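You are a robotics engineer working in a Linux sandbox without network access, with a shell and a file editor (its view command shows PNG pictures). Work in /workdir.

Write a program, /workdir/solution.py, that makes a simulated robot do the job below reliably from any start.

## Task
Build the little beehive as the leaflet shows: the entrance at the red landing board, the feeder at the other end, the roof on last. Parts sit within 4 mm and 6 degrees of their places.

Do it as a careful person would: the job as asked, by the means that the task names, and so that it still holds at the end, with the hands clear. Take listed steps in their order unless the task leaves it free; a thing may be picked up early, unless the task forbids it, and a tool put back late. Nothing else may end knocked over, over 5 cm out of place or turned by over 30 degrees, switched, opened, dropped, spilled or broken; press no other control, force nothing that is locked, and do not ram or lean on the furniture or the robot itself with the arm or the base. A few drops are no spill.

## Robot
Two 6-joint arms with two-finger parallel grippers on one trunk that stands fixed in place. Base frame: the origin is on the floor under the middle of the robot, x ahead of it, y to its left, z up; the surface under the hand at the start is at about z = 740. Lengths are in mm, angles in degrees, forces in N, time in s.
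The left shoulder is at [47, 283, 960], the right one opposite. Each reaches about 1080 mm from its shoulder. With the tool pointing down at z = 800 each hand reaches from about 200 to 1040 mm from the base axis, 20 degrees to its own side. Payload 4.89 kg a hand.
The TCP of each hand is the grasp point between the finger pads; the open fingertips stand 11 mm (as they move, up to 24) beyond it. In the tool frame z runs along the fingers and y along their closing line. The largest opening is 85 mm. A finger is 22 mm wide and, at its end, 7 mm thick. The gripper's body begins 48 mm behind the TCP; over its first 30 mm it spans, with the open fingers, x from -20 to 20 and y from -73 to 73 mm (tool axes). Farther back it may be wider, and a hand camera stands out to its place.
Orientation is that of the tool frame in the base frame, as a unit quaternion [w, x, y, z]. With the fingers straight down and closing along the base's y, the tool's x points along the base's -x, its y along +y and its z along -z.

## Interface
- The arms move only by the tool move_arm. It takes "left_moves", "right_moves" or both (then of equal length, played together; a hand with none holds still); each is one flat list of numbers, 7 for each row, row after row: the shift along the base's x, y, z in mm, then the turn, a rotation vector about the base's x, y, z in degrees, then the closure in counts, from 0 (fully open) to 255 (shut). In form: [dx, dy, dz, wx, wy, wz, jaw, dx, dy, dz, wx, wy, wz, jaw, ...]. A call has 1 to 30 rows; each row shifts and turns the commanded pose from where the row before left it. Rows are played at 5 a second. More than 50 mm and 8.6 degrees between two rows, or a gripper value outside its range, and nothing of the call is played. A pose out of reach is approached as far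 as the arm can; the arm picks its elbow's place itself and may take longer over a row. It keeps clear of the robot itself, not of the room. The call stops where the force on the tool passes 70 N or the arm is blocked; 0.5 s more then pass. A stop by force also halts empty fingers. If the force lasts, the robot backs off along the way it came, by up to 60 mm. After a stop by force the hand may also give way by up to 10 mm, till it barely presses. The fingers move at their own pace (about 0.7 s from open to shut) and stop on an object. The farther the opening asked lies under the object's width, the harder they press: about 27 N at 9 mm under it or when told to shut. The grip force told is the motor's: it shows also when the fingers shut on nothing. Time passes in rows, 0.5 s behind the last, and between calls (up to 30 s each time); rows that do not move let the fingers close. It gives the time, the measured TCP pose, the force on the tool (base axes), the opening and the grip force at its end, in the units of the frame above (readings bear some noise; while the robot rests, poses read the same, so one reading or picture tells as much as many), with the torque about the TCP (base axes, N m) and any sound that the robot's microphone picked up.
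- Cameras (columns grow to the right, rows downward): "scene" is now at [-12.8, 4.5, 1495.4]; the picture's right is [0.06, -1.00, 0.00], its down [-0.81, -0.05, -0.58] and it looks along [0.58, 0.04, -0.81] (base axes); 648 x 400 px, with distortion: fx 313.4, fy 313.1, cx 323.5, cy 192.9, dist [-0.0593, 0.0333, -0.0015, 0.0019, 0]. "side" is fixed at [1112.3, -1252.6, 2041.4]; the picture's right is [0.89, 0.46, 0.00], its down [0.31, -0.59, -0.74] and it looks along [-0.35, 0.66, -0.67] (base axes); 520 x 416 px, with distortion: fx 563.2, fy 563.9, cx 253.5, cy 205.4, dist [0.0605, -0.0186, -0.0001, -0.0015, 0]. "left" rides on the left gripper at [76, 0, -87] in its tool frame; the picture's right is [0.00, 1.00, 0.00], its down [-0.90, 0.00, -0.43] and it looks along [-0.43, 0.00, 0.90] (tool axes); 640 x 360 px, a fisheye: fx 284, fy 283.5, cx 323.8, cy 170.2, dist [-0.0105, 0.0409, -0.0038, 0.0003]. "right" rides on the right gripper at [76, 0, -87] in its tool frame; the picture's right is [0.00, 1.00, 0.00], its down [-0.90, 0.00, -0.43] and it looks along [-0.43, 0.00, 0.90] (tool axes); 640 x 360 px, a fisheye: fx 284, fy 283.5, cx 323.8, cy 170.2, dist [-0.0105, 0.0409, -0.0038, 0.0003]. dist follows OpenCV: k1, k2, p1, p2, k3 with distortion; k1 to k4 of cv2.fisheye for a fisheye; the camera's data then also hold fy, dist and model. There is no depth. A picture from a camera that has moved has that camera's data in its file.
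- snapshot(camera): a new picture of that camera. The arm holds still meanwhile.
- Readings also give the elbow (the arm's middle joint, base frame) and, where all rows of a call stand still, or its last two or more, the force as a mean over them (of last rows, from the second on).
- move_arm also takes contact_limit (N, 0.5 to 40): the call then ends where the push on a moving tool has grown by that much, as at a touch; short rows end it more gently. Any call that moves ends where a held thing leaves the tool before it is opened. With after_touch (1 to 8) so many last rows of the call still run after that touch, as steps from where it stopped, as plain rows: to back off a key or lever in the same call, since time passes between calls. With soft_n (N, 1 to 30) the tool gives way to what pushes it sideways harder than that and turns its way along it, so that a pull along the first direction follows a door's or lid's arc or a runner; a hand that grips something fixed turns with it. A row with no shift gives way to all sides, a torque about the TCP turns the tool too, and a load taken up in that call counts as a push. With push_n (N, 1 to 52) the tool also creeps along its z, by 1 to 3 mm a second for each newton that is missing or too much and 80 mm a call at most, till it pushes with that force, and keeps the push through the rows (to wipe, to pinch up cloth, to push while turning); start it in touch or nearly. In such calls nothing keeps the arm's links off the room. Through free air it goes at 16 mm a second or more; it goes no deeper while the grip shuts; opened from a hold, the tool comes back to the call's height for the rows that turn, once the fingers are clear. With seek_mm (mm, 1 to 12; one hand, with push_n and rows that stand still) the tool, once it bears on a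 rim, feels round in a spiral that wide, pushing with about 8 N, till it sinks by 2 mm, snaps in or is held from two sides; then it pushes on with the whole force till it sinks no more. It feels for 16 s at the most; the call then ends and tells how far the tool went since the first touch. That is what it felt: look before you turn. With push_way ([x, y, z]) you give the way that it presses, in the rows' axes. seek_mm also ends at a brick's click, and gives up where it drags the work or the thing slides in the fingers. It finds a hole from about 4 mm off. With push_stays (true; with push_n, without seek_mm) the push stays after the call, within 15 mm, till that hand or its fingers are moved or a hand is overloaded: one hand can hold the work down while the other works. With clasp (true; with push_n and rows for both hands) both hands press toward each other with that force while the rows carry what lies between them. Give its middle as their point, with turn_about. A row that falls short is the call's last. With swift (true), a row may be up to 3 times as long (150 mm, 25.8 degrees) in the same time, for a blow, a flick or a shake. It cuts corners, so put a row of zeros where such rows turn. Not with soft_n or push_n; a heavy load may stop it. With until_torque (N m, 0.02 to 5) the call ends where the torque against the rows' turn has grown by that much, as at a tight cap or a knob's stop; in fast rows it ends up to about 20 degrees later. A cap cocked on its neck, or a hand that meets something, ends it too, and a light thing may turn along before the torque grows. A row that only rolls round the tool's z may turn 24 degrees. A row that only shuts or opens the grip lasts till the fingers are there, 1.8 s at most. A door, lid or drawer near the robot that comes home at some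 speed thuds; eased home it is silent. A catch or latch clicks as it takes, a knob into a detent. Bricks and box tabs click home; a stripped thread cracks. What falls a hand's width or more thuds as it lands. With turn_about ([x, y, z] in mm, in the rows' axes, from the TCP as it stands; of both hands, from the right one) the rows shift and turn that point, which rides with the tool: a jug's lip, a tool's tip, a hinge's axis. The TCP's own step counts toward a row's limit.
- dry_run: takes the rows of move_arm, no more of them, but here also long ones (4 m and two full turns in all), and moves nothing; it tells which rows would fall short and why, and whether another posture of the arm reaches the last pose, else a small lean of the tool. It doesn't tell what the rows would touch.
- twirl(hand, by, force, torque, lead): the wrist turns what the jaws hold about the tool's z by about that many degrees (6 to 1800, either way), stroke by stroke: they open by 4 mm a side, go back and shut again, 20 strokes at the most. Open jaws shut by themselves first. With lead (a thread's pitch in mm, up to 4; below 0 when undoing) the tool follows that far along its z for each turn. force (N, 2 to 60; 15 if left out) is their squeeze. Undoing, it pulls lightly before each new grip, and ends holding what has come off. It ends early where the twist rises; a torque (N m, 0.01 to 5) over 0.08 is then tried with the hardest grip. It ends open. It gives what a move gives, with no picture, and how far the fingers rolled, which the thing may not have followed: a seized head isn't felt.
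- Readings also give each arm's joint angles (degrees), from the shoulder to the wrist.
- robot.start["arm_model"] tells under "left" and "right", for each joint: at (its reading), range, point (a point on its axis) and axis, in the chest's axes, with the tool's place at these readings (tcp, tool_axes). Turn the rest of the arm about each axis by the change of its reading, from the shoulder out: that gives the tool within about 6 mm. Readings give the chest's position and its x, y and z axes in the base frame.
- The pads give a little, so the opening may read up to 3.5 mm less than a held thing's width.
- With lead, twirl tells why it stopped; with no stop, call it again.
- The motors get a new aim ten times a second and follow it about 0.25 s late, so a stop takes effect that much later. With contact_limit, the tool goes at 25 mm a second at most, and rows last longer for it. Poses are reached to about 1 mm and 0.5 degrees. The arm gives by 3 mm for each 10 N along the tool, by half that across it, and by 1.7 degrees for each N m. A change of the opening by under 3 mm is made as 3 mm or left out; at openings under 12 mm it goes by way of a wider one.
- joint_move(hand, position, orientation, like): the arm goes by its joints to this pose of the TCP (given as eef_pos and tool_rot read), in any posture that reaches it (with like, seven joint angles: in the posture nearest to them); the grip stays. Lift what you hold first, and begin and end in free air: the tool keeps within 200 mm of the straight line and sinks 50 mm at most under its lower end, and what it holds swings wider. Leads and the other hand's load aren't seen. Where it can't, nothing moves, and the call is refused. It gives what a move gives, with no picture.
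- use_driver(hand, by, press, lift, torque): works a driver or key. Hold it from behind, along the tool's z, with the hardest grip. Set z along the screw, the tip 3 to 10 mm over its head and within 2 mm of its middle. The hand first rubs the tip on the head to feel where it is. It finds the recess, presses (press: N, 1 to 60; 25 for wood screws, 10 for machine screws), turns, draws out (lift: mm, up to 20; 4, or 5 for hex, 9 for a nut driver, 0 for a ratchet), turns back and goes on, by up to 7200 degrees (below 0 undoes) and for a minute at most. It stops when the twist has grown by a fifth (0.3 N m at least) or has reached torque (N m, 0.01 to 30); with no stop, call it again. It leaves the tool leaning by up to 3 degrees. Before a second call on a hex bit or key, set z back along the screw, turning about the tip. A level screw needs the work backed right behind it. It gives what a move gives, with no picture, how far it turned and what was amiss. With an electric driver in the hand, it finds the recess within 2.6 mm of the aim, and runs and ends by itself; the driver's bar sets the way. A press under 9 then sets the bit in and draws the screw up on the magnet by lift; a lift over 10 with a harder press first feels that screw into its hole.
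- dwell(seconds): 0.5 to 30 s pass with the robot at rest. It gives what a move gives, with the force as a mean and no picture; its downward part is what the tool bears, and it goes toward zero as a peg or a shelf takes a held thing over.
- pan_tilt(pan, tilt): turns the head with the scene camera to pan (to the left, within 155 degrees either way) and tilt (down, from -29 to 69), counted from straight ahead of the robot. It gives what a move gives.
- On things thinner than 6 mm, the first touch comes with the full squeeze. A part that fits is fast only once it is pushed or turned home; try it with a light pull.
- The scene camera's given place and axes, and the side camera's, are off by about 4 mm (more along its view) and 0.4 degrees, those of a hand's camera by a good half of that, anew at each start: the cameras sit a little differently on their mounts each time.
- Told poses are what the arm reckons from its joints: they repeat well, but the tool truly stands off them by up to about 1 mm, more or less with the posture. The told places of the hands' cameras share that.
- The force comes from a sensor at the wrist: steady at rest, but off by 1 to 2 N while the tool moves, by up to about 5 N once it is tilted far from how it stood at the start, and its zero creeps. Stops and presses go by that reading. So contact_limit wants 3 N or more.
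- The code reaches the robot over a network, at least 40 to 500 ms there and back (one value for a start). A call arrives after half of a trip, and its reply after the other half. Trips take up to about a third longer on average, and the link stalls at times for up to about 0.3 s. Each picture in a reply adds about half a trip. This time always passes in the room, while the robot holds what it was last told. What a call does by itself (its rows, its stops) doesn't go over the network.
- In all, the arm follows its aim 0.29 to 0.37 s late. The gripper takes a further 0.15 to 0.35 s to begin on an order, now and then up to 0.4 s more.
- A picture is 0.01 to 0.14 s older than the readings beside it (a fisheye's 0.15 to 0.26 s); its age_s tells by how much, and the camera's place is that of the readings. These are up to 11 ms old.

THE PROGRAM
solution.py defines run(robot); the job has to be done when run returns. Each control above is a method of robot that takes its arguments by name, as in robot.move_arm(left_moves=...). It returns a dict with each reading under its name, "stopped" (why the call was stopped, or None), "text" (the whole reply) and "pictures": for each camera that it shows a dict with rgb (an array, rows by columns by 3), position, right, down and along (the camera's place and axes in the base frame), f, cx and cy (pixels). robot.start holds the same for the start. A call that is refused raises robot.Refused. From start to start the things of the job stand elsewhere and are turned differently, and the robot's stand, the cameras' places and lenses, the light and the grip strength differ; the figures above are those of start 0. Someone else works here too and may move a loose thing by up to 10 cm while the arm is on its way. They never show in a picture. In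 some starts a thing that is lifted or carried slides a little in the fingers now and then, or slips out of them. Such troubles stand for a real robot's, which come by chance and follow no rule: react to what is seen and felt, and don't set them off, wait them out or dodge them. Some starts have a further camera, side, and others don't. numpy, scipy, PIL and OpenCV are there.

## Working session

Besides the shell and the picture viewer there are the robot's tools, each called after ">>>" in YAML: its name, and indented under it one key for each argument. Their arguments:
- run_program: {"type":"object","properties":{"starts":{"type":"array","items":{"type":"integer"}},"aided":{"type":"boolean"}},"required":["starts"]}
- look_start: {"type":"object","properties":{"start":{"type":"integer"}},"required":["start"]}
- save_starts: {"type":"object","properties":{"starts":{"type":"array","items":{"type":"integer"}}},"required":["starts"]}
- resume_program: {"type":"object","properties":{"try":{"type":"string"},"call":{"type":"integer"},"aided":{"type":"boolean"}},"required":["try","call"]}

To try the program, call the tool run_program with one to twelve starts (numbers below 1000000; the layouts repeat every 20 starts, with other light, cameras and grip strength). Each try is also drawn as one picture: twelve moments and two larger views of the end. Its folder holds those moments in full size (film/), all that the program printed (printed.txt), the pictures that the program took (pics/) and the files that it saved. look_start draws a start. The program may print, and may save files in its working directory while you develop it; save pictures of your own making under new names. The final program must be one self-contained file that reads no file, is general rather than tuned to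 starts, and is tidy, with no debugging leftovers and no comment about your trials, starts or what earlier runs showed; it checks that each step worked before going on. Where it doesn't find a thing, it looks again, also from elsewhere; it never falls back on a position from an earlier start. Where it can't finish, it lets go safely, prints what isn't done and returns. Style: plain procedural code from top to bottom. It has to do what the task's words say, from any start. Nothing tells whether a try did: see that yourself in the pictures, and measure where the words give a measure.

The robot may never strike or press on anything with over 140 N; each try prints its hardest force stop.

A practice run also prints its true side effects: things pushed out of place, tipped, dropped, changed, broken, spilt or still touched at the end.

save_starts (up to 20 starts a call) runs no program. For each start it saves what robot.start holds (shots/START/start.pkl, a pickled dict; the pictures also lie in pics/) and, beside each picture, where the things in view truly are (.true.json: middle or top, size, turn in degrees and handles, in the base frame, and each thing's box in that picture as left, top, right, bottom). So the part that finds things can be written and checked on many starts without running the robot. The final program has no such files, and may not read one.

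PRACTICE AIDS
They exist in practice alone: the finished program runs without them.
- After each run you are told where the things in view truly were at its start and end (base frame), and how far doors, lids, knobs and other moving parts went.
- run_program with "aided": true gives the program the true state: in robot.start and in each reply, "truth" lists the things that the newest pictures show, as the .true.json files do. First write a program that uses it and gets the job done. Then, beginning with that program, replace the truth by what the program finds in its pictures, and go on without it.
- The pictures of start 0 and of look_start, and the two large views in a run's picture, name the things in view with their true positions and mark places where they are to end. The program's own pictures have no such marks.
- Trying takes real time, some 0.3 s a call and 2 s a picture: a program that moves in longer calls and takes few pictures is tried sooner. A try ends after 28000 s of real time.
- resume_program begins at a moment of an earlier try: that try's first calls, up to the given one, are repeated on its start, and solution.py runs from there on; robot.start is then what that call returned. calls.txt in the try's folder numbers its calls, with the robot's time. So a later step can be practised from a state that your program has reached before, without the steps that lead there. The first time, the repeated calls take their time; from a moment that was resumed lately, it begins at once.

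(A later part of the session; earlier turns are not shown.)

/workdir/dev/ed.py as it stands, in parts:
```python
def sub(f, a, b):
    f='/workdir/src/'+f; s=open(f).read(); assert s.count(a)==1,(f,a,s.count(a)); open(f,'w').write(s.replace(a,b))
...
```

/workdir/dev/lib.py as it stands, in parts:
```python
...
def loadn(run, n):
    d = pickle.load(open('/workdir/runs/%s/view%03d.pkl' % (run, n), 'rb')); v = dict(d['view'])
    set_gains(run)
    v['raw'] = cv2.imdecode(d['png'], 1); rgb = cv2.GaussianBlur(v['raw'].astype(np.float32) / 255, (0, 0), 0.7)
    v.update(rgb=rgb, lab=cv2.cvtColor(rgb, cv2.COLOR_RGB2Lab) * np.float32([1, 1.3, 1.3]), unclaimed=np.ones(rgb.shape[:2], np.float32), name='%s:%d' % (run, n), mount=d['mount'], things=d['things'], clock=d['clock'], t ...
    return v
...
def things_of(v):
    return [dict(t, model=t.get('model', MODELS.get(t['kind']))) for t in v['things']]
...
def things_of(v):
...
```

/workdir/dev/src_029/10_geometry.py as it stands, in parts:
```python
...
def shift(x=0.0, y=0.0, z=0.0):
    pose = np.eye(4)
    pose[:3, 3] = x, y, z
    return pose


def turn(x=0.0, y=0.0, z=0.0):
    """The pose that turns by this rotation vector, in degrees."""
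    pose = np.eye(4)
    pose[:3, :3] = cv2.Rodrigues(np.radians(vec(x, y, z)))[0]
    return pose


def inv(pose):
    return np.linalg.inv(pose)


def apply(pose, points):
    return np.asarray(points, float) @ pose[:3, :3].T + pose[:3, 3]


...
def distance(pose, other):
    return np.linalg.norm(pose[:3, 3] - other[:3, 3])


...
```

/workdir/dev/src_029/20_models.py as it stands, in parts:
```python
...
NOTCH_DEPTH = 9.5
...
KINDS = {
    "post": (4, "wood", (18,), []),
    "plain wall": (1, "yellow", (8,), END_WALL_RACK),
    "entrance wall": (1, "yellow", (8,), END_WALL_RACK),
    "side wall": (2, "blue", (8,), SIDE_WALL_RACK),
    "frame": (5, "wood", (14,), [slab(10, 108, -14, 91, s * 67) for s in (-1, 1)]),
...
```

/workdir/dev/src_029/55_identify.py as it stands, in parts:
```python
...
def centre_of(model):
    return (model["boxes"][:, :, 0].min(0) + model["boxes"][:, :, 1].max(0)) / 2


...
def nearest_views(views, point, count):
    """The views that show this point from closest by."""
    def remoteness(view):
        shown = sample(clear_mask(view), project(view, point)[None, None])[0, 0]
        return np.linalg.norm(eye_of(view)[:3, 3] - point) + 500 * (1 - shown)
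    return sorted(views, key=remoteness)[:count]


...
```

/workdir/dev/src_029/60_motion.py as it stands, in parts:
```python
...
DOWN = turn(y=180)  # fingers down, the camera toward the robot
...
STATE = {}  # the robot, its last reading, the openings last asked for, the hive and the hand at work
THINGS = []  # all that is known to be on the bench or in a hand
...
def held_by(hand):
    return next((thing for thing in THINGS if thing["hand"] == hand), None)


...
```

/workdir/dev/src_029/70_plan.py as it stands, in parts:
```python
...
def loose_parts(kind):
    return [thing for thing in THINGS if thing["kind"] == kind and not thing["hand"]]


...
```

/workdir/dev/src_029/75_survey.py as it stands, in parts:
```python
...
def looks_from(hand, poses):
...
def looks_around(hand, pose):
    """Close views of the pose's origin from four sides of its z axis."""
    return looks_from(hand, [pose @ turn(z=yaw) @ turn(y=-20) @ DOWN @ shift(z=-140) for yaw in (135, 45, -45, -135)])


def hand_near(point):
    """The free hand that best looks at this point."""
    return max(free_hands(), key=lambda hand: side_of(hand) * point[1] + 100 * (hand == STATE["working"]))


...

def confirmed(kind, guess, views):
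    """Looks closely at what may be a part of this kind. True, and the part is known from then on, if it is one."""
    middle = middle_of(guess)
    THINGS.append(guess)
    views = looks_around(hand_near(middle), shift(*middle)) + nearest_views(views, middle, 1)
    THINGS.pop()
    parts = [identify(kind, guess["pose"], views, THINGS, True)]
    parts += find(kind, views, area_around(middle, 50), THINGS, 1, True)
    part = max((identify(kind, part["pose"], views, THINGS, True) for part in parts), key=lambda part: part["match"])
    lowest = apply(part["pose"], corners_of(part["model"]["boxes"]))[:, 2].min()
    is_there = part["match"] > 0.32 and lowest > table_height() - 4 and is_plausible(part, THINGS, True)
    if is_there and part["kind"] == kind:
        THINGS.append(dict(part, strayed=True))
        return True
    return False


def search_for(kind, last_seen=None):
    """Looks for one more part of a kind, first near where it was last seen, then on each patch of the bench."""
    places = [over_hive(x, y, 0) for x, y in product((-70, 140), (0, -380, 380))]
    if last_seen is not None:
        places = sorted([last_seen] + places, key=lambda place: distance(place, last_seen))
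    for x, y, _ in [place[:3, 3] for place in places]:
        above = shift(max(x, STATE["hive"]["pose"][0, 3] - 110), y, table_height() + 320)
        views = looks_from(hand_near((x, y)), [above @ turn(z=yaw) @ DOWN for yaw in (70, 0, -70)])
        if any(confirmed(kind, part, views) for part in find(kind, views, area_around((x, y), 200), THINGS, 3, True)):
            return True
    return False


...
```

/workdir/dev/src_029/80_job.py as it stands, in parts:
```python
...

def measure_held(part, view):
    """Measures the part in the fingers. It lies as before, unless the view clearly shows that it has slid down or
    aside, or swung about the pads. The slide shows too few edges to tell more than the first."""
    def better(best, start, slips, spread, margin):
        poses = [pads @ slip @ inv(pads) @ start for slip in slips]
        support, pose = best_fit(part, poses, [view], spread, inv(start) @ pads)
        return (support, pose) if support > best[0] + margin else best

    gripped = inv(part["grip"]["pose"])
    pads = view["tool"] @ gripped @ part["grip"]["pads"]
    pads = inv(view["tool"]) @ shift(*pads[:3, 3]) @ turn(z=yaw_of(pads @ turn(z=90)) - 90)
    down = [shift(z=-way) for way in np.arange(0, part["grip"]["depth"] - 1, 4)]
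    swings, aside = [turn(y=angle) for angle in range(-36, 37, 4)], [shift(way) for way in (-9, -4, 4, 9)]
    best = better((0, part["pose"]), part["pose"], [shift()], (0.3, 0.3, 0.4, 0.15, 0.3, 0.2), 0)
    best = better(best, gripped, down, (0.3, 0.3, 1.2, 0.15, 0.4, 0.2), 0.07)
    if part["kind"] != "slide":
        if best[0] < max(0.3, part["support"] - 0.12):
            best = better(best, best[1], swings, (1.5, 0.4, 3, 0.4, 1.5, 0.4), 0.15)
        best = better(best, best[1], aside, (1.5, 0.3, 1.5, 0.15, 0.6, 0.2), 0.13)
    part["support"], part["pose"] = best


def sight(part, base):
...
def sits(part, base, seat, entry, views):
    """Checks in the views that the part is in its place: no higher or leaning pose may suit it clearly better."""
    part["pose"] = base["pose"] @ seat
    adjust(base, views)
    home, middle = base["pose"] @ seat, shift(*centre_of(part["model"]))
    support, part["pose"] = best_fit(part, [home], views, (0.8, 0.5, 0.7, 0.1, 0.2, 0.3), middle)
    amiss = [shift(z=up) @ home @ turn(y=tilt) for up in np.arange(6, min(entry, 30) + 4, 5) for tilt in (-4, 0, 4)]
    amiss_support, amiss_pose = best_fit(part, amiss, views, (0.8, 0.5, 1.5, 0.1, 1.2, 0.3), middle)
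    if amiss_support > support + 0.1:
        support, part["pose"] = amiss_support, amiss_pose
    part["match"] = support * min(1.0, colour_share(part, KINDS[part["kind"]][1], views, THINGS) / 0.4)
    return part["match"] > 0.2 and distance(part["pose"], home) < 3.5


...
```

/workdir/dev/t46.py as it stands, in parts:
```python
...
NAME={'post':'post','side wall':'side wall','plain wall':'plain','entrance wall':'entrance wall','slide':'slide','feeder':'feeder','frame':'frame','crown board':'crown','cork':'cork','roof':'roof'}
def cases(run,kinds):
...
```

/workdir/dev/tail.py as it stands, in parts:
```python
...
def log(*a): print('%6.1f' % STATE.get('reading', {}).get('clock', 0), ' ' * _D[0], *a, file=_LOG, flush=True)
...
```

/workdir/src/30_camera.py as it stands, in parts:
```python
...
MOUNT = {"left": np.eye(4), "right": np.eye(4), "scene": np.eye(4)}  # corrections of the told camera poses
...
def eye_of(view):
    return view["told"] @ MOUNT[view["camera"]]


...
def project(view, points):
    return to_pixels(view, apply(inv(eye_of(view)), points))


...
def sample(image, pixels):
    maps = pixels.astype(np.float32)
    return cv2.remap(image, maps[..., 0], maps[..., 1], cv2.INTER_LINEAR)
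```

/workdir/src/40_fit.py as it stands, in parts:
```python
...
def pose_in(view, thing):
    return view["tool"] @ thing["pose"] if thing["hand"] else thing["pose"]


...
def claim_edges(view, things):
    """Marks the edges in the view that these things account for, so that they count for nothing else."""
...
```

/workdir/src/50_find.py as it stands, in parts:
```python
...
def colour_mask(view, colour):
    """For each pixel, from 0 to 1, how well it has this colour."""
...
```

```bash
cd /workdir && cat dev/t70.py dev/t72.py dev/ed.py dev/dv.py dev/ev.py dev/t46.py; sed -n 332,350p src/80_job.py
```

```text
exec(open('/workdir/dev/t65.py').read())
# t70.py ids: the finder on the high views, and the close check of each guess, with claimed edges (and without)
def desc(p,c):
    t=c['truth']
    return '[%.2f off %s L%.0f]'%(p['match'],'%.0f'%np.linalg.norm(middle_of(p)-t['centre']) if t else np.round(middle_of(p)).tolist(),lean_of(p['pose']))
def one(i):
    c,hv=setup(i); t=time.time(); kind=c['kind']; tr=c['truth']
    raw=[dict(v,unclaimed=v['unclaimed'].copy()) for v in hv]
    hv=[claim_edges(v,THINGS) for v in hv]
    F=find(kind,hv,area_at(*c['last'][:2],200),THINGS,3,True) if not os.environ.get('NOFAR') else []
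    s='%d %s %s tilt %s (%.0fs) '%(i,c['run'].replace('_start','_'),kind,tr and tr['tilt'],time.time()-t)+''.join(desc(p,c) for p in F)
    for g in [g for g in c['groups'][1:] if 2<=len(g)<=4][:4]:
        vs=[loadn(c['run'],n) for n in g]; guess=things_of(vs[0])[-1]
        if guess['kind'] not in KINDS or len(things_of(vs[0]))!=len(THINGS)+1: continue
        mid=middle_of(guess); a=vs+nearest_views(raw,mid,1)
        p=identify(kind,guess['pose'],a,THINGS,True); p=identify(kind,p['pose'],a,THINGS,True)
        b=[claim_edges(v,THINGS) for v in vs]+nearest_views(hv,mid,1)
        q=identify(kind,guess['pose'],b,THINGS,True); q=identify(kind,q['pose'],b,THINGS,True)
        s+=' | '+desc(p,c)+'>'+desc(q,c)
    return s
if __name__=='__main__':
    from multiprocessing import Pool
    with Pool(2) as P:
        for s in P.imap(one,[int(a) for a in sys.argv[1:]],1): print(s,flush=True)
exec(open('/workdir/dev/t65.py').read())
def one(i):
    c,hv=setup(i); kind=c['kind']; tr=c['truth']; hv=[claim_edges(v,THINGS) for v in hv]; out=[]
    for yaw in range(0,360,10):
      for dt in ((0,) if tr['tilt']>86 else (-1,1)):
        T=shift(*tr['centre'])@turn(z=yaw)@turn(x=90+dt*(90-tr['tilt']))@shift(*-centre_of(MODELS[kind])); out.append(identify(kind,T,hv,THINGS,True))
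    p=max(out,key=lambda p:fit(dict(p),hv,(.1,)*6,THINGS,search=False).mean())
    s=fit(dict(p),hv,(.1,)*6,THINGS,search=False)
    r='%d %s match %.2f sup %.2f n %d share %.2f plaus %s clear %s'%(i,fmt(p['pose']),p['match'],s.mean(),len(s),colour_share(p,'wood',hv,THINGS),is_plausible(p,THINGS,True),[(t['kind'],round(clearance(p['pose'],p['model']['boxes'],[t]))) for t in THINGS if clearance(p['pose'],p['model']['boxes'],[t])<5])
    pts=apply(p['pose'],[(x,y,87.5) for x in (-50,-20,20,50) for y in (8*np.sign(p['pose'][2,1]),)]+[(x,0,45) for x in (-30,0,30)])
    for v in hv[1:2]:
        hsv=cv2.cvtColor(v['rgb']*np.float32(GAINS[v['camera']]),cv2.COLOR_RGB2HSV); r+='\n'+str(np.round(sample(hsv,project(v,pts)[None])[0],2).tolist())
    return re.sub(r'(\.\d\d)\d+',r'\1',r)
if __name__=='__main__':
    from multiprocessing import Pool
    with Pool(2) as P:
        for s in P.imap(one,[int(a) for a in sys.argv[1:]],1): print(s,flush=True)
def sub(f, a, b):
    f='/workdir/src/'+f; s=open(f).read(); assert s.count(a)==1,(f,a,s.count(a)); open(f,'w').write(s.replace(a,b))
def func(f, name, new):
    """replace the def (up to the next top-level blank pair)"""
    f='/workdir/src/'+f; s=open(f).read(); i=s.index('def %s('%name); j=s.find('\n\n\n',i); j=len(s) if j<0 else j+3
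    open(f,'w').write(s[:i]+(new.strip('\n')+'\n\n\n' if new else '')+s[j:])
import sys
exec(open('/workdir/dev/lib.py').read())
# dv.py run scale n... : each view with the things as the program knew them just after it
run=sys.argv[1]; sc=float(sys.argv[2]); ims=[]
for n in sys.argv[3:]:
    v=loadn(run,int(n)); MOUNT.update(v['mount']); th=things_of(v)
    ims.append(draw(v,[t for t in th if t['kind'] not in('table','rack') and t['hand'] in (None,v['camera'])],th,sc=sc,crop=False))
cv2.imwrite('/workdir/v/a.png',pack(ims,1930))
import sys,re
# events of a run: retries, losses, loose fits adopted
for run in sys.argv[1:]:
    L=open('/workdir/runs/%s/log.txt'%run).read().split('\n'); print('#',run,L[-2][7:]); out=[]; cur=None
    for i,l in enumerate(L):
        t=l[7:].strip()
        if t.startswith('> fit_part'): cur=[t[12:].split(',')[0]+'@'+l[:6].strip()]; out.append(cur)
        if cur is None: cur=['pre']; out.append(cur)
        if t.startswith('height'): cur.append('h%.1f'%float(t.split()[1])+('/%s'%t.split()[3] if len(t.split())>3 and float(t.split()[3])>1.5 else ''))
        elif t.startswith('DROP'): cur.append('DROP')
        elif t.startswith('< confirmed False'): cur.append('unconf')
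        elif t.startswith('< choose None'): cur.append('NOOPT')
        elif t.startswith('> lose'): cur.append('LOSE')
        elif t.startswith('> put_back'): cur.append('PUTBACK')
        elif re.match(r'< (take|sits|sight|lower|search_for) False',t): cur.append(t.split()[1].upper()+'-F')
        elif 'SHORT' in t: cur.append('SHORT')
        elif 'STOP' in t and ' cl' not in t[:20]: cur.append('STOP(%s)'%t.split('STOP')[1][:70])
    print(' | '.join(' '.join(c) for c in out))
import os; os.environ['OMP_NUM_THREADS']=os.environ['OPENBLAS_NUM_THREADS']='1'
exec(open('/workdir/dev/lib.py').read())
import re,time
cv2.setNumThreads(1)
if os.environ.get('ALT'): exec(open(os.environ['ALT']).read())
NAME={'post':'post','side wall':'side wall','plain wall':'plain','entrance wall':'entrance wall','slide':'slide','feeder':'feeder','frame':'frame','crown board':'crown','cork':'cork','roof':'roof'}
def cases(run,kinds):
    cur=None; out=[]
    for l in open('/workdir/runs/%s/log.txt'%run):
        m=re.search(r'< take True ([a-z ]+)\[',l)
        if m: cur=[] ; out.append((run,m[1],cur))
        m=re.search(r'LOOK (\d+) \w+ TRUE',l)
        if m and cur is not None and len(cur)<3: cur.append(int(m[1]))
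        if '< lower' in l: cur=None
    return [c for c in out if c[2] and (not kinds or c[1] in kinds)]
def one(c):
    run,kind,ns=c; pose=None; res=[]
    for n in ns:
        v=loadn(run,n); MOUNT.update(v['mount']); THINGS[:]=things_of(v); part=held_by(v['camera'])
        if not (max(part['grip']['width']-4.5,.5)<v['opening']<part['grip']['width']+3): break
        part['support']=0 if pose is None else sup
        if pose is not None: part['pose']=pose
        p0=part['pose']; measure_held(part,v); sup=part['support']; pose=part['pose']; P=v['tool']@pose; cc=apply(P,centre_of(part['model']))
        ts=[t for t in v['truth'] if NAME[kind] in t['name']]
        tr=min(ts,key=lambda t:np.linalg.norm(cc-t['centre'])) if ts else None
        if tr is None or np.linalg.norm(tr['centre']-cc)>30: off=vec(0,0,0); tl=0
        else: off=(tr['centre']-cc); tl=tr['tilt']-lean_of(P)
        res.append((run,n,kind,part['grip']['width'],off,tl,sup,distance(pose,p0),np.linalg.norm(step_of(inv(p0)@pose)[3:])))
    return res
if __name__=='__main__':
    from multiprocessing import Pool
    kinds=[k for k in sys.argv[1].split(',') if k]
    runs=[os.path.basename(p) for a in sys.argv[2:] for p in sorted(glob.glob('/workdir/runs/'+a))]
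    R=[x for r in Pool().map(one,[c for r in runs for c in cases(r,kinds)]) for x in r]
    for k,w in sorted({(r[2],r[3]) for r in R}):
        rs=[r for r in R if r[2:4]==(k,w)]
        print(k,w,len(rs),'rms',np.sqrt(np.mean([r[4]**2 for r in rs],0)),'tilt %.2f'%np.sqrt(np.mean([r[5]**2 for r in rs])),'sup',np.percentile([r[6] for r in rs],[0,10,50]))
    for r in R:
        if np.linalg.norm(r[4][:2])>2.7 or abs(r[4][2])>3.3 or abs(r[5])>2.5 or r[7]>3: print(r[0],r[1],r[2],r[3],r[4].round(1),'tilt %.1f sup %.2f moved %.1f %.1f'%r[5:])

def fit_part(kind, seat):
    """Fits a part of this kind into its seat in the hive, trying anew after each mishap. True if it sits there."""
    hive, (entry, turns) = STATE["hive"], FITS[kind]
    for _ in range(9):
        if kind == "slide":
            pick_up_slide()
        if kind != "post":
            stand_slide()
        if not loose_parts(kind) and not search_for(kind):
            return False
        parts = loose_parts(kind)
        in_the_way = [part for part in parts if distance(part["pose"], hive["pose"] @ seat) < 60]
        strays = [part for part in parts if part.get("strayed")]
        held = fetch(in_the_way or strays or parts, [seat @ turn(z=yaw) for yaw in turns])
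        if held and deliver(held[0], hive, held[1], entry):
            join_hive(*held)
            return True
        hive["measured by"] = None
```

```bash
cd /workdir && grep -n "LOOK" runs/030_start205/log.txt | sed -n 60,100p; ls runs | tail -30; du -sh runs; df -h /workdir
```

```text
639: 557.1    LOOK 60 right 
648: 566.8     LOOK 61 right 
661: 582.7      LOOK 62 right TRUE entrance slide off [0.2, 0.3, -0.1] yaw -0.4 tilt 1
669: 589.1      LOOK 63 right TRUE entrance slide off [0.6, -0.1, -0.5] yaw 0.1 tilt 1
678: 595.8      LOOK 64 right TRUE entrance slide off [1.0, 0.3, -0.1] yaw 0.1 tilt 0
694: 607.9    LOOK 65 right 
711: 614.8     LOOK 66 right 
725: 635.9      LOOK 67 right TRUE syrup feeder off [0.7, 0.0, 1.4] yaw 90.0 tilt 0
734: 642.8      LOOK 68 right TRUE syrup feeder off [0.2, -0.4, 0.4] yaw 90.0 tilt 0
744: 649.9      LOOK 69 right TRUE syrup feeder off [-0.0, -0.5, 0.9] yaw 90.1 tilt 0
760: 660.2    LOOK 70 right 
777: 666.4     LOOK 71 right 
790: 682.6      LOOK 72 right TRUE comb frame off [-0.2, -0.4, 1.1] yaw 89.9 tilt 1
799: 689.3      LOOK 73 right TRUE comb frame off [0.4, -0.7, 1.2] yaw 90.4 tilt 1
809: 695.2      LOOK 74 right TRUE comb frame off [-0.0, -0.2, 1.1] yaw 89.9 tilt 0
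825: 704.0    LOOK 75 right 
842: 708.9     LOOK 76 right 
855: 725.9      LOOK 77 right TRUE comb frame off [1.7, -0.8, 0.7] yaw 90.2 tilt 1
864: 732.7      LOOK 78 right TRUE comb frame off [1.0, -0.5, 0.4] yaw 89.8 tilt 0
874: 738.7      LOOK 79 right TRUE comb frame off [1.1, -0.7, 0.1] yaw 89.8 tilt 0
890: 747.9    LOOK 80 right 
907: 752.9     LOOK 81 right 
920: 769.0      LOOK 82 right TRUE comb frame off [3.1, -0.5, -1.7] yaw 89.8 tilt 0
929: 775.8      LOOK 83 right TRUE comb frame off [3.4, -0.9, -1.5] yaw 90.4 tilt 0
939: 782.6      LOOK 84 right TRUE comb frame off [3.9, -0.9, -1.0] yaw 89.8 tilt 0
955: 792.8    LOOK 85 right 
972: 798.3     LOOK 86 right 
985: 814.4      LOOK 87 right TRUE comb frame off [0.2, -0.2, -1.6] yaw 90.5 tilt 0
994: 821.2      LOOK 88 right TRUE comb frame off [-0.0, -0.1, 1.4] yaw 90.0 tilt 0
1004: 828.5      LOOK 89 right TRUE comb frame off [1.0, -1.2, 0.9] yaw 90.0 tilt 0
1020: 839.2    LOOK 90 right 
1037: 844.3     LOOK 91 right 
1050: 859.9      LOOK 92 right TRUE comb frame off [0.5, -0.7, -1.7] yaw 90.2 tilt 0
1059: 866.7      LOOK 93 right TRUE comb frame off [0.9, -1.1, 1.2] yaw 90.3 tilt 0
1069: 874.0      LOOK 94 right TRUE comb frame off [1.0, -0.4, 1.1] yaw 90.4 tilt 0
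1085: 884.3    LOOK 95 right 
1102: 890.5     LOOK 96 right 
1115: 907.1      LOOK 97 right TRUE crown board off [-0.4, -0.3, 0.6] yaw -179.7 tilt 0
1124: 910.4      LOOK 98 right TRUE crown board off [0.1, -0.9, 1.5] yaw -179.7 tilt 0
1134: 917.0      LOOK 99 right TRUE crown board off [0.1, -0.8, 0.7] yaw -179.8 tilt 0
1150: 926.8    LOOK 100 right 
025_start27
025_start31
025_start33
026_start27
027_start27
028_start120
028_start123
028_start124
028_start131
029_start200
029_start201
029_start202
029_start203
029_start204
029_start205
029_start206
029_start207
029_start208
029_start209
029_start210
029_start211
030_start205
030_start212
030_start213
030_start214
030_start215
030_start216
030_start217
030_start218
030_start219
8.1G	runs
Filesystem      Size  Used Avail Use% Mounted on
/dev/vda        252G  9.8G   72G  13% /
```

```bash
cd /workdir && python - <<'E'
exec(open('dev/ed.py').read())
sub('75_survey.py','''    views = looks_around(hand_near(middle), shift(*middle)) + nearest_views(views, middle, 1)
    THINGS.pop()
''','''    close = looks_around(hand_near(middle), shift(*middle))
    THINGS.pop()
    views = without_known(close) + nearest_views(views, middle, 1)
''')
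sub('75_survey.py','''        views = looks_from(hand_near((x, y)), [above @ turn(z=yaw) @ DOWN for yaw in (70, 0, -70)])
''','''        views = without_known(looks_from(hand_near((x, y)), [above @ turn(z=yaw) @ DOWN for yaw in (70, 0, -70)]))
''')
sub('75_survey.py','''def confirmed(''','''def without_known(views):
    """The views, in which the edges of the known things count no more."""
    for view in views:
        claim_edges(view, THINGS)
    return views


def confirmed(''')
E
python dev/dv.py 030_start205 1.5 81 83 84 85
```

```text
(no output)
```

View /workdir/v/a.png

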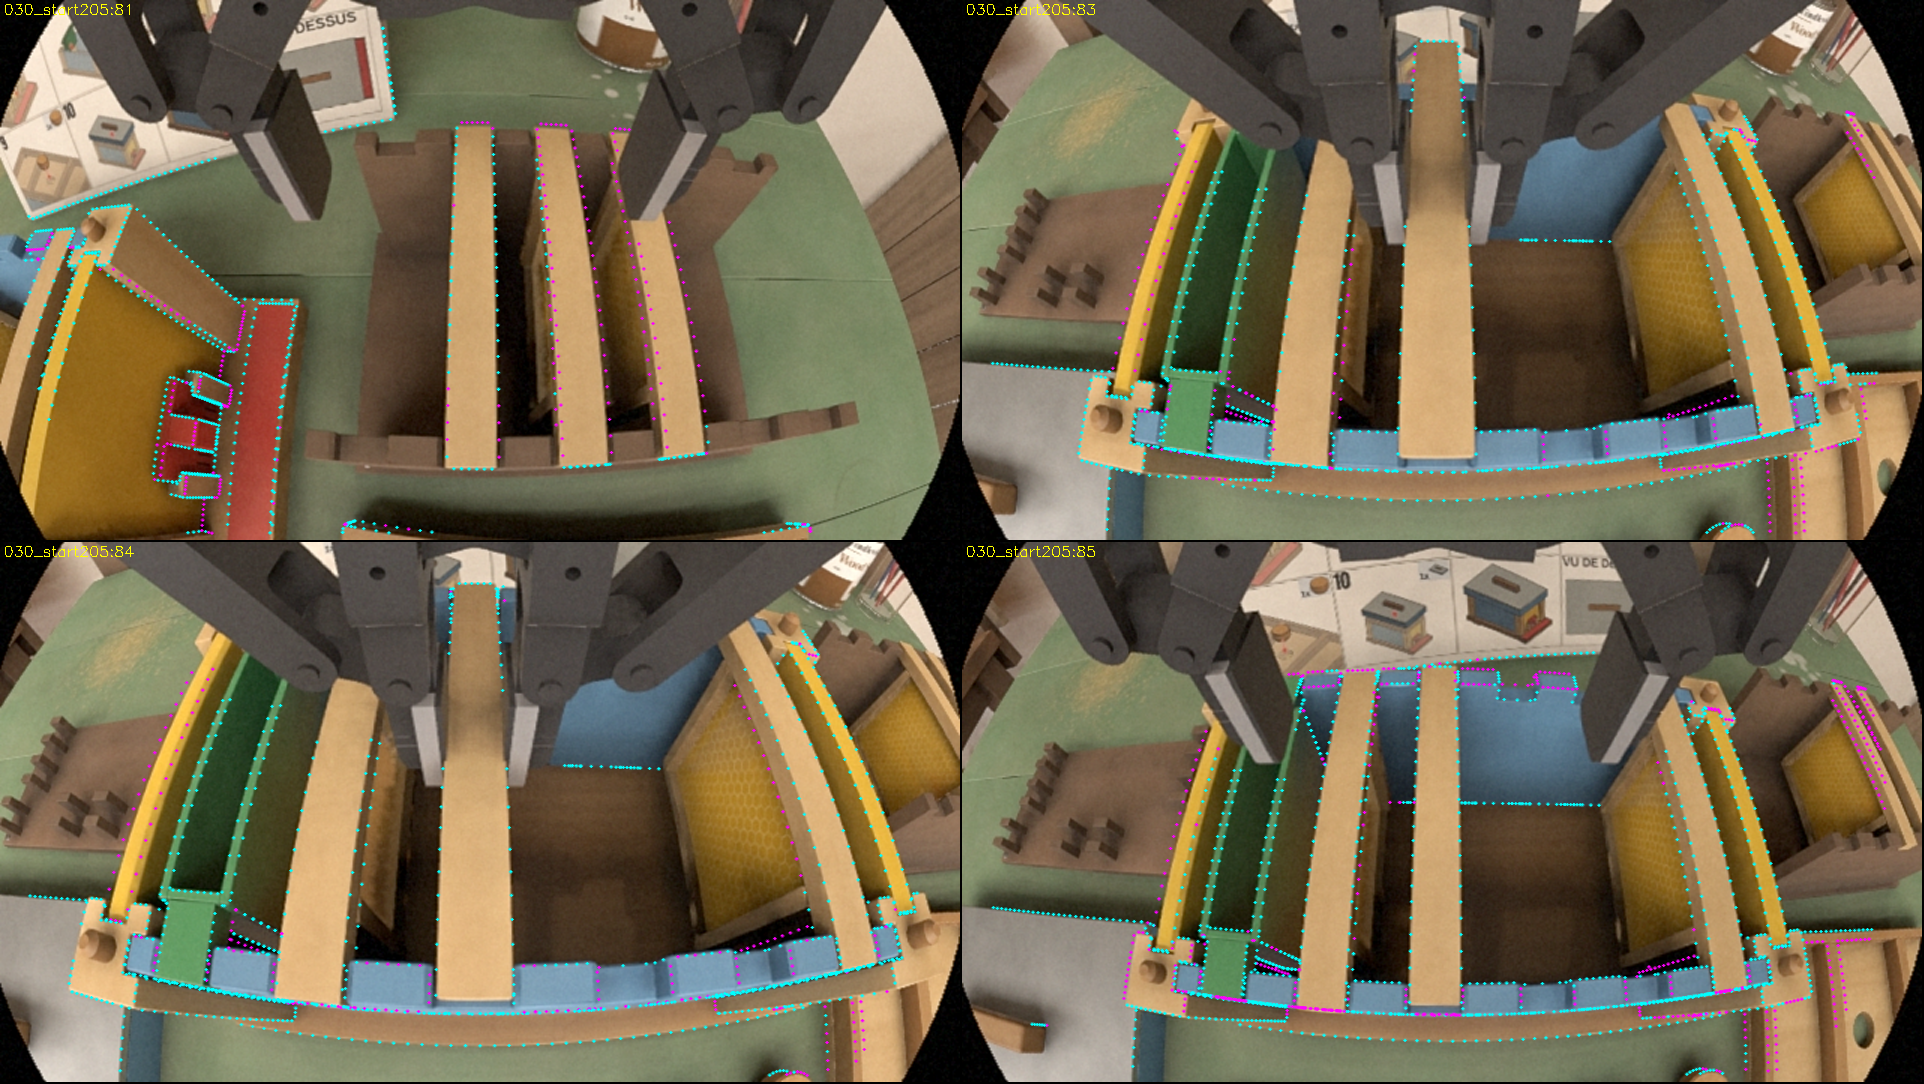

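```bash
cd /workdir && sed -n 905,962p runs/030_start205/log.txt | cut -c1-200
```

```text
 752.9    . 300 r 14  [600.8, -261.7, 898.7] err [-0.6, -0.6, -0.1] [-0.3, -0.1, 0.4] F [-0.9, 0.1, 0.5] [-0.04, -0.12, 0.01] w 85.3 0.0 
 752.9    > grasp (right, frame[601.2, -260.7, 755.4, -0.1, -0.1, 180.0]m0.55, grip[0.0, -0.0, 98.4, 180.0, 0.0, -0.0])
 752.9     LOOK 81 right 
 752.9     fit frame  d [2.56, -0.52, 0.07, 0.0, 0.02, -0.08] sup 0.74 n 70 [598.6, -260.2, 755.5, -0.1, -0.1, 179.9]
 756.0     . 302 r 4  [600.7, -261.7, 898.7] err [-0.1, 0.0, 0.0] [0.0, 0.0, 0.0] F [-0.9, 0.1, 0.6] [-0.02, -0.12, 0.01] w 22.3 0.0 
 757.7     . 303 r 4  [599.0, -259.8, 875.7] err [0.2, 0.7, -0.2] [-0.3, -0.1, -0.1] F [-0.4, 0.2, 0.7] [-0.05, -0.05, 0.02] w 22.3 0.0 
 760.5     . 304 r 10 cl6 [599.0, -260.5, 853.1] err [0.3, -0.0, -0.8] [0.3, 0.1, -0.1] F [-1.1, -0.3, 0.7] [0.04, -0.18, 0.0] w 22.3 0.0 
 762.6     . 305 r 4  [599.0, -260.6, 853.3] err [0.0, -0.1, 0.2] [-0.0, -0.1, -0.0] F [-1.7, -0.3, 2.4] [0.01, -0.02, 0.0] w 15.9 26.0 
 762.6    < grasp True frame[0.3, 0.0, 97.6, 180.0, 0.0, -0.0]m0.74
 764.7    . 306 r 6  [599.0, -260.5, 878.2] err [0.0, 0.1, -0.1] [0.0, 0.1, 0.0] F [-1.1, -0.1, -1.0] [0.01, -0.16, 0.0] w 15.9 26.0 
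 764.7   < take True frame[0.3, 0.0, 97.6, 180.0, 0.0, -0.0]m0.74
 764.7   > deliver (frame[0.3, 0.0, 97.6, 180.0, 0.0, -0.0]m0.74, floor[534.1, 10.7, 763.5, 0.0, -0.1, -90.1], [-18.0, 0.0, 17.5, 0.0, 0.0, -90.0])
 764.7    > lower (frame[0.3, 0.0, 97.6, 180.0, 0.0, -0.0]m0.74, floor[534.1, 10.7, 763.5, 0.0, -0.1, -90.1], [-18.0, 0.0, 17.5, 0.0, 0.0, -90.0])
 769.0     . 307 r 17  [534.2, 28.4, 1010.3] err [-0.1, -0.5, 0.2] [0.2, 0.0, 0.3] F [-0.7, -0.6, -0.5] [0.06, -0.1, 0.0] w 15.9 26.0 
 769.0     > sight (frame[0.3, 0.0, 97.6, 180.0, 0.0, -0.0]m0.74, floor[534.1, 10.7, 763.5, 0.0, -0.1, -90.1])
 769.0      LOOK 82 right TRUE comb frame off [3.1, -0.5, -1.7] yaw 89.8 tilt 0
 769.0      best frame right 1 d [-0.4, 0.5, -0.8, -0.0, 0.1, -0.0] sup 0.62
 769.0      best frame right 5 d [-0.3, 0.5, -1.7, -0.0, -0.2, -0.0] sup 0.68
 769.0      best frame right 4 d [2.6, 0.5, -2.8, -0.0, 0.2, -0.0] sup 0.69
 769.0      best floor  1 d [0.1, -0.0, -0.1, -0.0, -0.0, 0.0] sup 0.57
 769.0      best floor  1 d [0.1, -0.0, -0.1, -0.0, -0.0, 0.0] sup 0.57
 769.0     < sight True
 775.8     . 309 r 16 cl8 [534.4, 28.4, 900.9] err [-0.3, 0.1, 0.0] [0.1, 0.3, -0.3] F [-0.8, 0.0, 0.5] [-0.02, -0.11, -0.02] w 15.9 26.0 
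 775.8     > sight (frame[0.8, 0.5, 98.4, -180.0, 0.1, 0.0]m0.74, floor[534.1, 10.6, 763.5, 0.0, -0.1, -90.1])
 775.8      LOOK 83 right TRUE comb frame off [3.4, -0.9, -1.5] yaw 90.4 tilt 0
 775.8      best frame right 1 d [0.2, 0.1, -0.3, -0.0, -0.0, 0.0] sup 0.69
 775.8      best frame right 5 d [0.3, 0.0, -0.9, 0.0, -0.3, -0.0] sup 0.72
 775.8      best frame right 4 d [3.0, 0.0, -2.0, -0.0, 0.1, -0.0] sup 0.71
 775.8      best floor  1 d [-0.5, 0.2, 0.1, 0.0, -0.0, 0.0] sup 0.57
 775.8      best floor  1 d [-0.5, 0.2, 0.1, 0.0, -0.0, 0.0] sup 0.57
 775.8     < sight True
 779.1     . 311 r 6 cl8 [534.5, 28.2, 893.2] err [-0.2, -0.5, -0.1] [-0.3, -0.3, -0.3] F [-0.5, 0.1, 0.0] [-0.05, -0.08, 0.0] w 15.9 26.0 
 782.6     . 312 r 13 cl8 [534.6, 28.2, 881.7] err [-0.1, -0.5, 1.9] [0.2, 0.1, 0.3] F [-1.5, -1.8, 5.3] [0.08, -0.03, 0.05] w 15.9 26.0 
 782.6     > sight (frame[0.6, 0.5, 98.7, -180.0, 0.1, 0.0]m0.74, floor[534.3, 11.1, 763.5, 0.0, -0.1, -90.1])
 782.6      LOOK 84 right TRUE comb frame off [3.9, -0.9, -1.0] yaw 89.8 tilt 0
 782.6      best frame right 1 d [-0.3, -0.0, -0.2, -0.0, -0.1, -0.0] sup 0.74
 782.6      best frame right 5 d [-0.2, -0.1, -0.4, 0.0, -0.3, -0.0] sup 0.74
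 782.6      best frame right 4 d [2.9, -0.0, -1.6, -0.0, 0.1, -0.0] sup 0.74
 782.6      best floor  1 d [-0.0, 0.1, 0.2, -0.0, -0.0, -0.0] sup 0.54
 782.6      best floor  1 d [-0.0, 0.1, 0.2, -0.0, -0.0, -0.0] sup 0.54
 782.6     < sight True
 782.6     height 1.59 lean 0.2
 786.0     . 314 r 6 cl10 [535.4, 28.7, 881.4] err [0.2, 0.0, 4.3] [0.2, -0.0, 0.3] F [-1.7, 0.1, 0.9] [0.04, -0.17, -0.01] w 15.9 26.0 STOP row 6 (right hand):  row's lin
 786.0     height 1.29 lean 0.2
 786.0    < lower True
 786.0    > let_go (frame[0.7, 0.5, 98.9, -180.0, -0.0, 0.0]m0.74)
 788.1     . 315 r 4  [535.2, 28.5, 881.4] err [-0.2, -0.2, 0.0] [0.0, 0.0, -0.6] F [-1.3, -0.3, 0.0] [0.03, -0.18, 0.0] w 20.9 0.0 
 790.4     . 316 r 7  [535.3, 28.6, 926.4] err [-0.1, -0.0, 0.0] [0.0, 0.0, 0.0] F [-0.9, -0.3, -0.4] [0.03, -0.13, -0.02] w 20.9 0.0 
 792.8     . 317 r 4  [535.2, 28.6, 926.3] err [-0.1, 0.0, -0.1] [0.0, -0.0, 0.2] F [-1.0, -0.4, -0.9] [0.03, -0.13, -0.02] w 85.3 0.0 
 792.8    < let_go None
 792.8    LOOK 85 right 
 792.8    > sits (frame[534.7, 29.4, 782.5, -0.1, 0.0, -179.8]m0.74, floor[534.4, 11.1, 763.7, 0.0, -0.1, -90.1], [-18.0, 0.0, 17.5, 0.0, 0.0, -90.0])
 792.8     best floor  1 d [0.1, -0.4, -0.2, 0.0, 0.0, 0.0] sup 0.51
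 792.8     best floor  1 d [0.1, -0.4, -0.2, 0.0, 0.0, 0.0] sup 0.51
 792.8     best frame  1 d [0.6, 0.2, 0.3, -0.0, 0.0, -0.1] sup 0.72
 792.8     best frame  6 d [0.2, 0.0, 2.8, -0.0, -0.2, 0.0] sup 0.77
 792.8    < sits True frame[533.9, 28.9, 781.5, 0.1, 0.0, 179.8]m0.72
 792.8   < deliver True
```

```bash
cd /workdir && cat > dev/alt_end.py <<'E'
def centre_by_lug(part, view):
    pose, top = pose_in(view, part), part["model"]["boxes"][:, 2].max()
    side, ways = np.sign(apply(inv(pose), eye_of(view)[:3, 3])[0]), np.arange(-12, 12.1, 0.25)
    points = np.stack(np.broadcast_arrays(side * (72 + ways[:, None]), np.arange(-4, 5), top), -1)
    colours = sample(view["lab"], project(view, apply(pose, points))).mean(1)
    strength = np.linalg.norm(colours[4:] - colours[:-4], axis=1)
    is_peak = (strength[1:-1] > strength[:-2]) & (strength[1:-1] >= strength[2:]) & (strength[1:-1] > THR)
    if is_peak.any():
        k = is_peak.argmax()
        return side, ways[3:-3][k], strength[1:-1][k], strength[:max(k-8,1)].max()
    return side, np.nan, 0, 0
THR=6
E
cat > dev/t73.py <<'E'
exec(open('/workdir/dev/t46.py').read().split("def one(c)")[0]); exec(open('/workdir/dev/alt_end.py').read())
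def one(c):
    run,kind,ns=c; res=[]
    for j,n in enumerate(ns):
        v=loadn(run,n); MOUNT.update(v['mount']); THINGS[:]=things_of(v); part=held_by(v['camera'])
        if not (max(part['grip']['width']-4.5,.5)<v['opening']<part['grip']['width']+3): break
        P=v['tool']@part['pose']; cc=apply(P,centre_of(part['model']))
        ts=[t for t in v['truth'] if NAME[kind] in t['name']]
        tr=min(ts,key=lambda t:np.linalg.norm(cc-t['centre'])) if ts else None
        if tr is None or np.linalg.norm(tr['centre']-cc)>30: continue
        side,w,s,noise=centre_by_lug(part,v)
        res.append((run,n,kind,j,side*(tr['centre']-cc)@P[:3,0],w,s,noise,tr['tilt']))
    return res
if __name__=='__main__':
    from multiprocessing import Pool
    runs=[os.path.basename(p) for a in sys.argv[1:] for p in sorted(glob.glob('/workdir/runs/'+a))]
    R=[x for r in Pool().map(one,[c for r in runs for c in cases(r,['frame','feeder'])]) for x in r]
    pickle.dump(R,open('/tmp/t73.pkl','wb'))
    for k in ('frame','feeder'):
      for j in range(3):
        a=np.array([r[4:] for r in R if r[2]==k and r[3]==j]); ok=~np.isnan(a[:,1]); e=(a[:,0]-a[:,1])[ok]
        print(k,j,len(a),'none',(~ok).sum(),'before: mean %.2f sd %.2f max %.1f'%(a[:,0].mean(),a[:,0].std(),np.abs(a[:,0]).max()),'after: mean %.2f sd %.2f max %.1f'%(e.mean(),e.std(),np.abs(e).max()),'strength',np.percentile(a[ok,2],[0,5,50]),'noise',np.percentile(a[ok,3],[50,95,100]))
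    for r in [r for r in R if abs(r[4]-r[5])>2 or abs(r[4])>2.3][:50]: print(r[:4],np.round(r[4:],1))
E
time python dev/t73.py '030*' '028*' '022*' '021*'
```

```text
frame 0 139 none 0 before: mean 0.07 sd 0.63 max 3.1 after: mean 0.10 sd 0.54 max 1.4 strength [27.36 36.57 50.93] noise [0.65 1.08 2.31]
frame 1 139 none 0 before: mean 0.16 sd 0.64 max 3.4 after: mean 0.11 sd 0.57 max 1.4 strength [27.65 33.48 49.  ] noise [0.67 1.25 2.18]
frame 2 139 none 0 before: mean 0.19 sd 0.71 max 3.9 after: mean 0.11 sd 0.62 max 1.6 strength [28.66 33.84 47.87] noise [0.68 1.27 1.8 ]
feeder 0 28 none 0 before: mean 0.43 sd 0.71 max 2.9 after: mean 0.20 sd 0.68 max 1.7 strength [17.58 20.05 32.2 ] noise [0.65 1.28 1.38]
feeder 1 28 none 0 before: mean 0.67 sd 0.46 max 1.6 after: mean 0.41 sd 0.47 max 1.6 strength [15.47 16.95 38.65] noise [0.71 1.18 1.65]
feeder 2 28 none 0 before: mean 0.65 sd 0.44 max 1.5 after: mean 0.49 sd 0.50 max 1.5 strength [17.01 17.43 38.12] noise [0.74 1.7  2.02]
('030_start205', 82, 'frame', 0) [-3.1 -2.5 51.   0.8  0. ]
('030_start205', 83, 'frame', 1) [-3.4 -2.8 56.9  0.7  0. ]
('030_start205', 84, 'frame', 2) [-3.9 -2.8 57.8  0.7  0. ]
('022_start112', 74, 'feeder', 0) [ 2.9  1.8 40.4  0.6  0. ]
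real	0m23.680s
user	0m35.819s
sys	0m5.226s
```

```bash
cd /workdir && python - <<'E'
exec(open('dev/ed.py').read())
sub('80_job.py','''def measure_held(part, view):''','''def align_by_lug(part, view):
    """Corrects the pose of a frame or of the feeder along its top bar, of which few edges tell. The bar's end is the
    first edge on the way out along the lug that lies below the camera."""
    if part["kind"] not in ("frame", "feeder"):
        return
    pose, (end, _, top) = pose_in(view, part), part["model"]["boxes"][:, :, 1].max(0)
    side, ways = np.sign(apply(inv(pose), eye_of(view)[:3, 3])[0]), np.arange(-10, 10, 0.25)
    points = np.stack(np.broadcast_arrays(side * (end + ways[:, None]), np.arange(-4, 5), top), -1)
    pixels = project(view, apply(pose, points))
    colours = sample(view["lab"], pixels).mean(1)
    strength = np.linalg.norm(colours[4:] - colours[:-4], axis=1)
    edges = ways[2:-3][(strength[:-1] > 8) & (strength[:-1] >= strength[1:])]
    if len(edges) and sample(colour_mask(view, KINDS[part["kind"]][1]), pixels[:8]).mean() > 0.4:
        part["pose"] = part["pose"] @ shift(side * edges[0])


def measure_held(part, view):''')
sub('80_job.py','''    part["support"], part["pose"] = best
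''','''    part["support"], part["pose"] = best
    align_by_lug(part, view)
''')
sub('80_job.py','''        support, part["pose"] = amiss_support, amiss_pose
''','''        support, part["pose"] = amiss_support, amiss_pose
    align_by_lug(part, views[0])
''')
E
time python dev/t46.py frame,feeder '030*' '028*' '022*' '021*'
cat > dev/t74.py <<'E'
exec(open('/workdir/dev/t46.py').read().split("def cases")[0])
def cases2(run):
    out=[]; last=None
    for l in open('/workdir/runs/%s/log.txt'%run):
        m=re.search(r'LOOK (\d+)',l)
        if m: last=int(m[1])
        m=re.search(r'> sits \((frame|feeder)\[.*\], \[([-\d., ]+)\]\)',l)
        if m and prev_letgo: out.append((run,last,m[1],eval(m[2])))
        if '< let_go' in l: prev_letgo=True
        if '< sits' in l: prev_letgo=False
    return out
def one(c):
    run,n,kind,s=c; v=loadn(run,n); MOUNT.update(v['mount']); THINGS[:]=things_of(v); hive=THINGS[0]; STATE['hive']=hive
    seat=shift(*s[:3])@turn(z=s[5]); part=min(loose_parts(kind),key=lambda p:distance(p['pose'],hive['pose']@seat))
    r=sits(part,hive,seat,NOTCH_DEPTH,[v]); home=hive['pose']@seat
    d=(inv(home)@part['pose'])[:3,3]
    mask=None
    return run,n,kind,r,d
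if __name__=='__main__':
    from multiprocessing import Pool
    runs=[os.path.basename(p) for a in sys.argv[1:] for p in sorted(glob.glob('/workdir/runs/'+a))]
    R=Pool().map(one,[c for r in runs for c in cases2(r)])
    for k in ('frame','feeder'):
        a=np.array([r[4] for r in R if r[2]==k]); print(k,len(a),a.mean(0),a.std(0),np.abs(a).max(0))
    for r in R:
        if not r[3] or np.linalg.norm(r[4])>2: print(r)
E
time python dev/t74.py '030*' '028*' '022*' '021*'
```

```text
feeder 3 84 rms [0.68 0.67 0.79] tilt 0.31 sup [0.4  0.49 0.6 ]
frame 16 417 rms [0.59 0.63 0.89] tilt 0.41 sup [0.48 0.61 0.68]
030_start218 179 frame 16 [ 0.9 -0.6  1.1] tilt -0.3 sup 0.72 moved 4.6 0.1
030_start219 175 frame 16 [-0.4 -0.9  0.1] tilt -0.4 sup 0.71 moved 6.6 0.1
030_start219 181 frame 16 [-0.4 -0.   0.2] tilt -0.1 sup 0.72 moved 5.3 0.1
022_start101 110 frame 16 [ 0.4 -0.3  1. ] tilt 0.6 sup 0.68 moved 5.6 0.2
022_start108 77 frame 16 [ 0.7 -0.4  0.4] tilt -0.1 sup 0.71 moved 7.1 0.1
022_start108 87 frame 16 [ 0.   0.  -0.1] tilt 0.8 sup 0.72 moved 15.3 0.1
022_start108 92 frame 16 [-0.4  0.3  0. ] tilt 0.6 sup 0.73 moved 13.1 0.2
021_start61 87 frame 16 [ 0.1 -0.5 -0.1] tilt 0.8 sup 0.74 moved 6.1 0.2
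021_start69 82 frame 16 [-0.4 -0.7  1. ] tilt -0.4 sup 0.64 moved 5.5 0.4
021_start73 77 frame 16 [ 0.2 -0.7 -0.3] tilt -0.0 sup 0.62 moved 4.7 0.1
frame 99 [-0.03  0.07  0.14] [0.5  0.23 0.25] [3.36 0.64 0.87]
feeder 20 [-0.04 -0.14  0.28] [0.53 1.07 0.23] [0.98 1.79 0.87]
('030_start205', 85, 'frame', np.True_, array([-3.36,  0.14,  0.46]))
real	1m30.715s
user	2m50.415s
sys	0m3.637s

real	1m17.398s
user	2m17.354s
sys	0m12.574s
```

```bash
cd /workdir && cat dev/t65.py; cat dev/t71.py; time python dev/t72.py 103 109 128
```

```text
exec(open('/workdir/dev/fallen.py').read())
FALLS=pickle.load(open('/workdir/dev/falls.pkl','rb'))
def setup(i):
    if i>=1000:
        c=CASES[i-1000]; c=dict(run=c[0],kind=c[1],groups=[list(range(c[2],c[3])),list(range(c[3],c[4]))],last=c[8],truth=dict(centre=c[5],yaw=c[6],tilt=c[7]),got=None)
    else: c=FALLS[i]
    hv=[loadn(c['run'],n) for n in c['groups'][0][:3]]
    fake(int(c['run'].split('start')[1])); MOUNT.update(hv[0]['mount']); THINGS[:]=things_of(hv[0])
    STATE['hive']=[t for t in THINGS if t['kind']=='floor'][0]
    return c,hv
def area_at(x,y,r): return (x-r,x+r),(y-r,y+r),table_height()
exec(open('/workdir/dev/t65.py').read())
ims=[]
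for i in map(int,sys.argv[1:]):
    c,hv=setup(i); kind=c['kind']
    hv=[claim_edges(v,THINGS) for v in hv]
    F=find(kind,hv,area_at(*c['last'][:2],200),THINGS,3,True); print(i,c['truth'],[(fmt(p['pose']),round(p['match'],2)) for p in F])
    for v in hv:
        v['raw']=(v['raw']*(0.3+0.7*v['unclaimed'][...,None])).astype(np.uint8); ims.append(draw(v,F,THINGS,sc=1,crop=False))
cv2.imwrite('/workdir/v/a.png',pack(ims,1930))
103 [584.63, 34.21, 770.23, 88.62, -1.54, 79.64] match 0.36 sup 0.36 n 693 share 0.98 plaus True clear [('floor', -2)]
[[35.34, 0.49, 0.67], [36.97, 0.46, 0.72], [35.49, 0.46, 0.70], [33.27, 0.46, 0.52], [41.59, 0.80, 0.33], [40.90, 0.82, 0.47], [40.88, 0.75, 0.55]]
109 [480.19, 114.54, 879.81, 71.52, -9.05, -161.18] match 0.26 sup 0.27 n 800 share 0.95 plaus True clear [('floor', 2)]
[[33.18, 0.56, 0.62], [33.45, 0.55, 0.63], [34.00, 0.54, 0.68], [34.49, 0.51, 0.73], [39.29, 0.76, 0.75], [39.72, 0.76, 0.81], [39.56, 0.77, 0.77]]
128 [472.42, -258.66, 767.27, 86.49, -1.44, -139.24] match 0.46 sup 0.46 n 515 share 0.95 plaus True clear [('floor', -2), ('crown board', -3)]
[[33.70, 0.47, 0.97], [34.22, 0.47, 1.00], [34.06, 0.49, 1.01], [0.0, 0.0, 0.0], [47.49, 0.70, 1.02], [49.91, 0.67, 1.01], [47.22, 0.69, 1.02]]
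real	0m16.614s
user	0m30.175s
sys	0m1.167s
```

```bash
cd /workdir && time python dev/t71.py 103 109 128 | cut -c1-400
```

```text
103 {'name': 'comb frame', 'centre': [630.0, 26.0, 772.0], 'size': [16.0, 144.0, 92.0], 'yaw': -48.0, 'tilt': 90, 'foot_top_z': [764.0, 780.0]} [([670.2, 38.69, 794.92, 11.51, 30.17, -95.08], np.float64(0.3)), ([483.75, -190.65, 841.25, 90.69, -51.96, 83.92], np.float64(0.29))]
109 {'name': 'comb frame', 'centre': [468.0, 155.0, 892.0], 'size': [16.0, 144.0, 92.0], 'yaw': -30.0, 'tilt': 75, 'foot_top_z': [855.0, 929.0]} [([235.45, 25.94, 750.54, 0.83, 3.83, -92.55], np.float64(0.42)), ([223.42, 244.63, 755.97, 9.22, -0.51, 89.77], np.float64(0.41)), ([255.76, 58.33, 789.5, 1.91, 4.96, 92.56], np.float64(0.39))]
128 {'name': 'comb frame', 'centre': [443.0, -224.0, 771.0], 'size': [16.0, 144.0, 92.0], 'yaw': 135.0, 'tilt': 89, 'foot_top_z': [762.0, 780.0]} [([477.41, -181.03, 800.37, 73.72, -47.51, -39.29], np.float64(0.27))]
real	3m16.477s
user	3m15.401s
sys	0m0.702s
```

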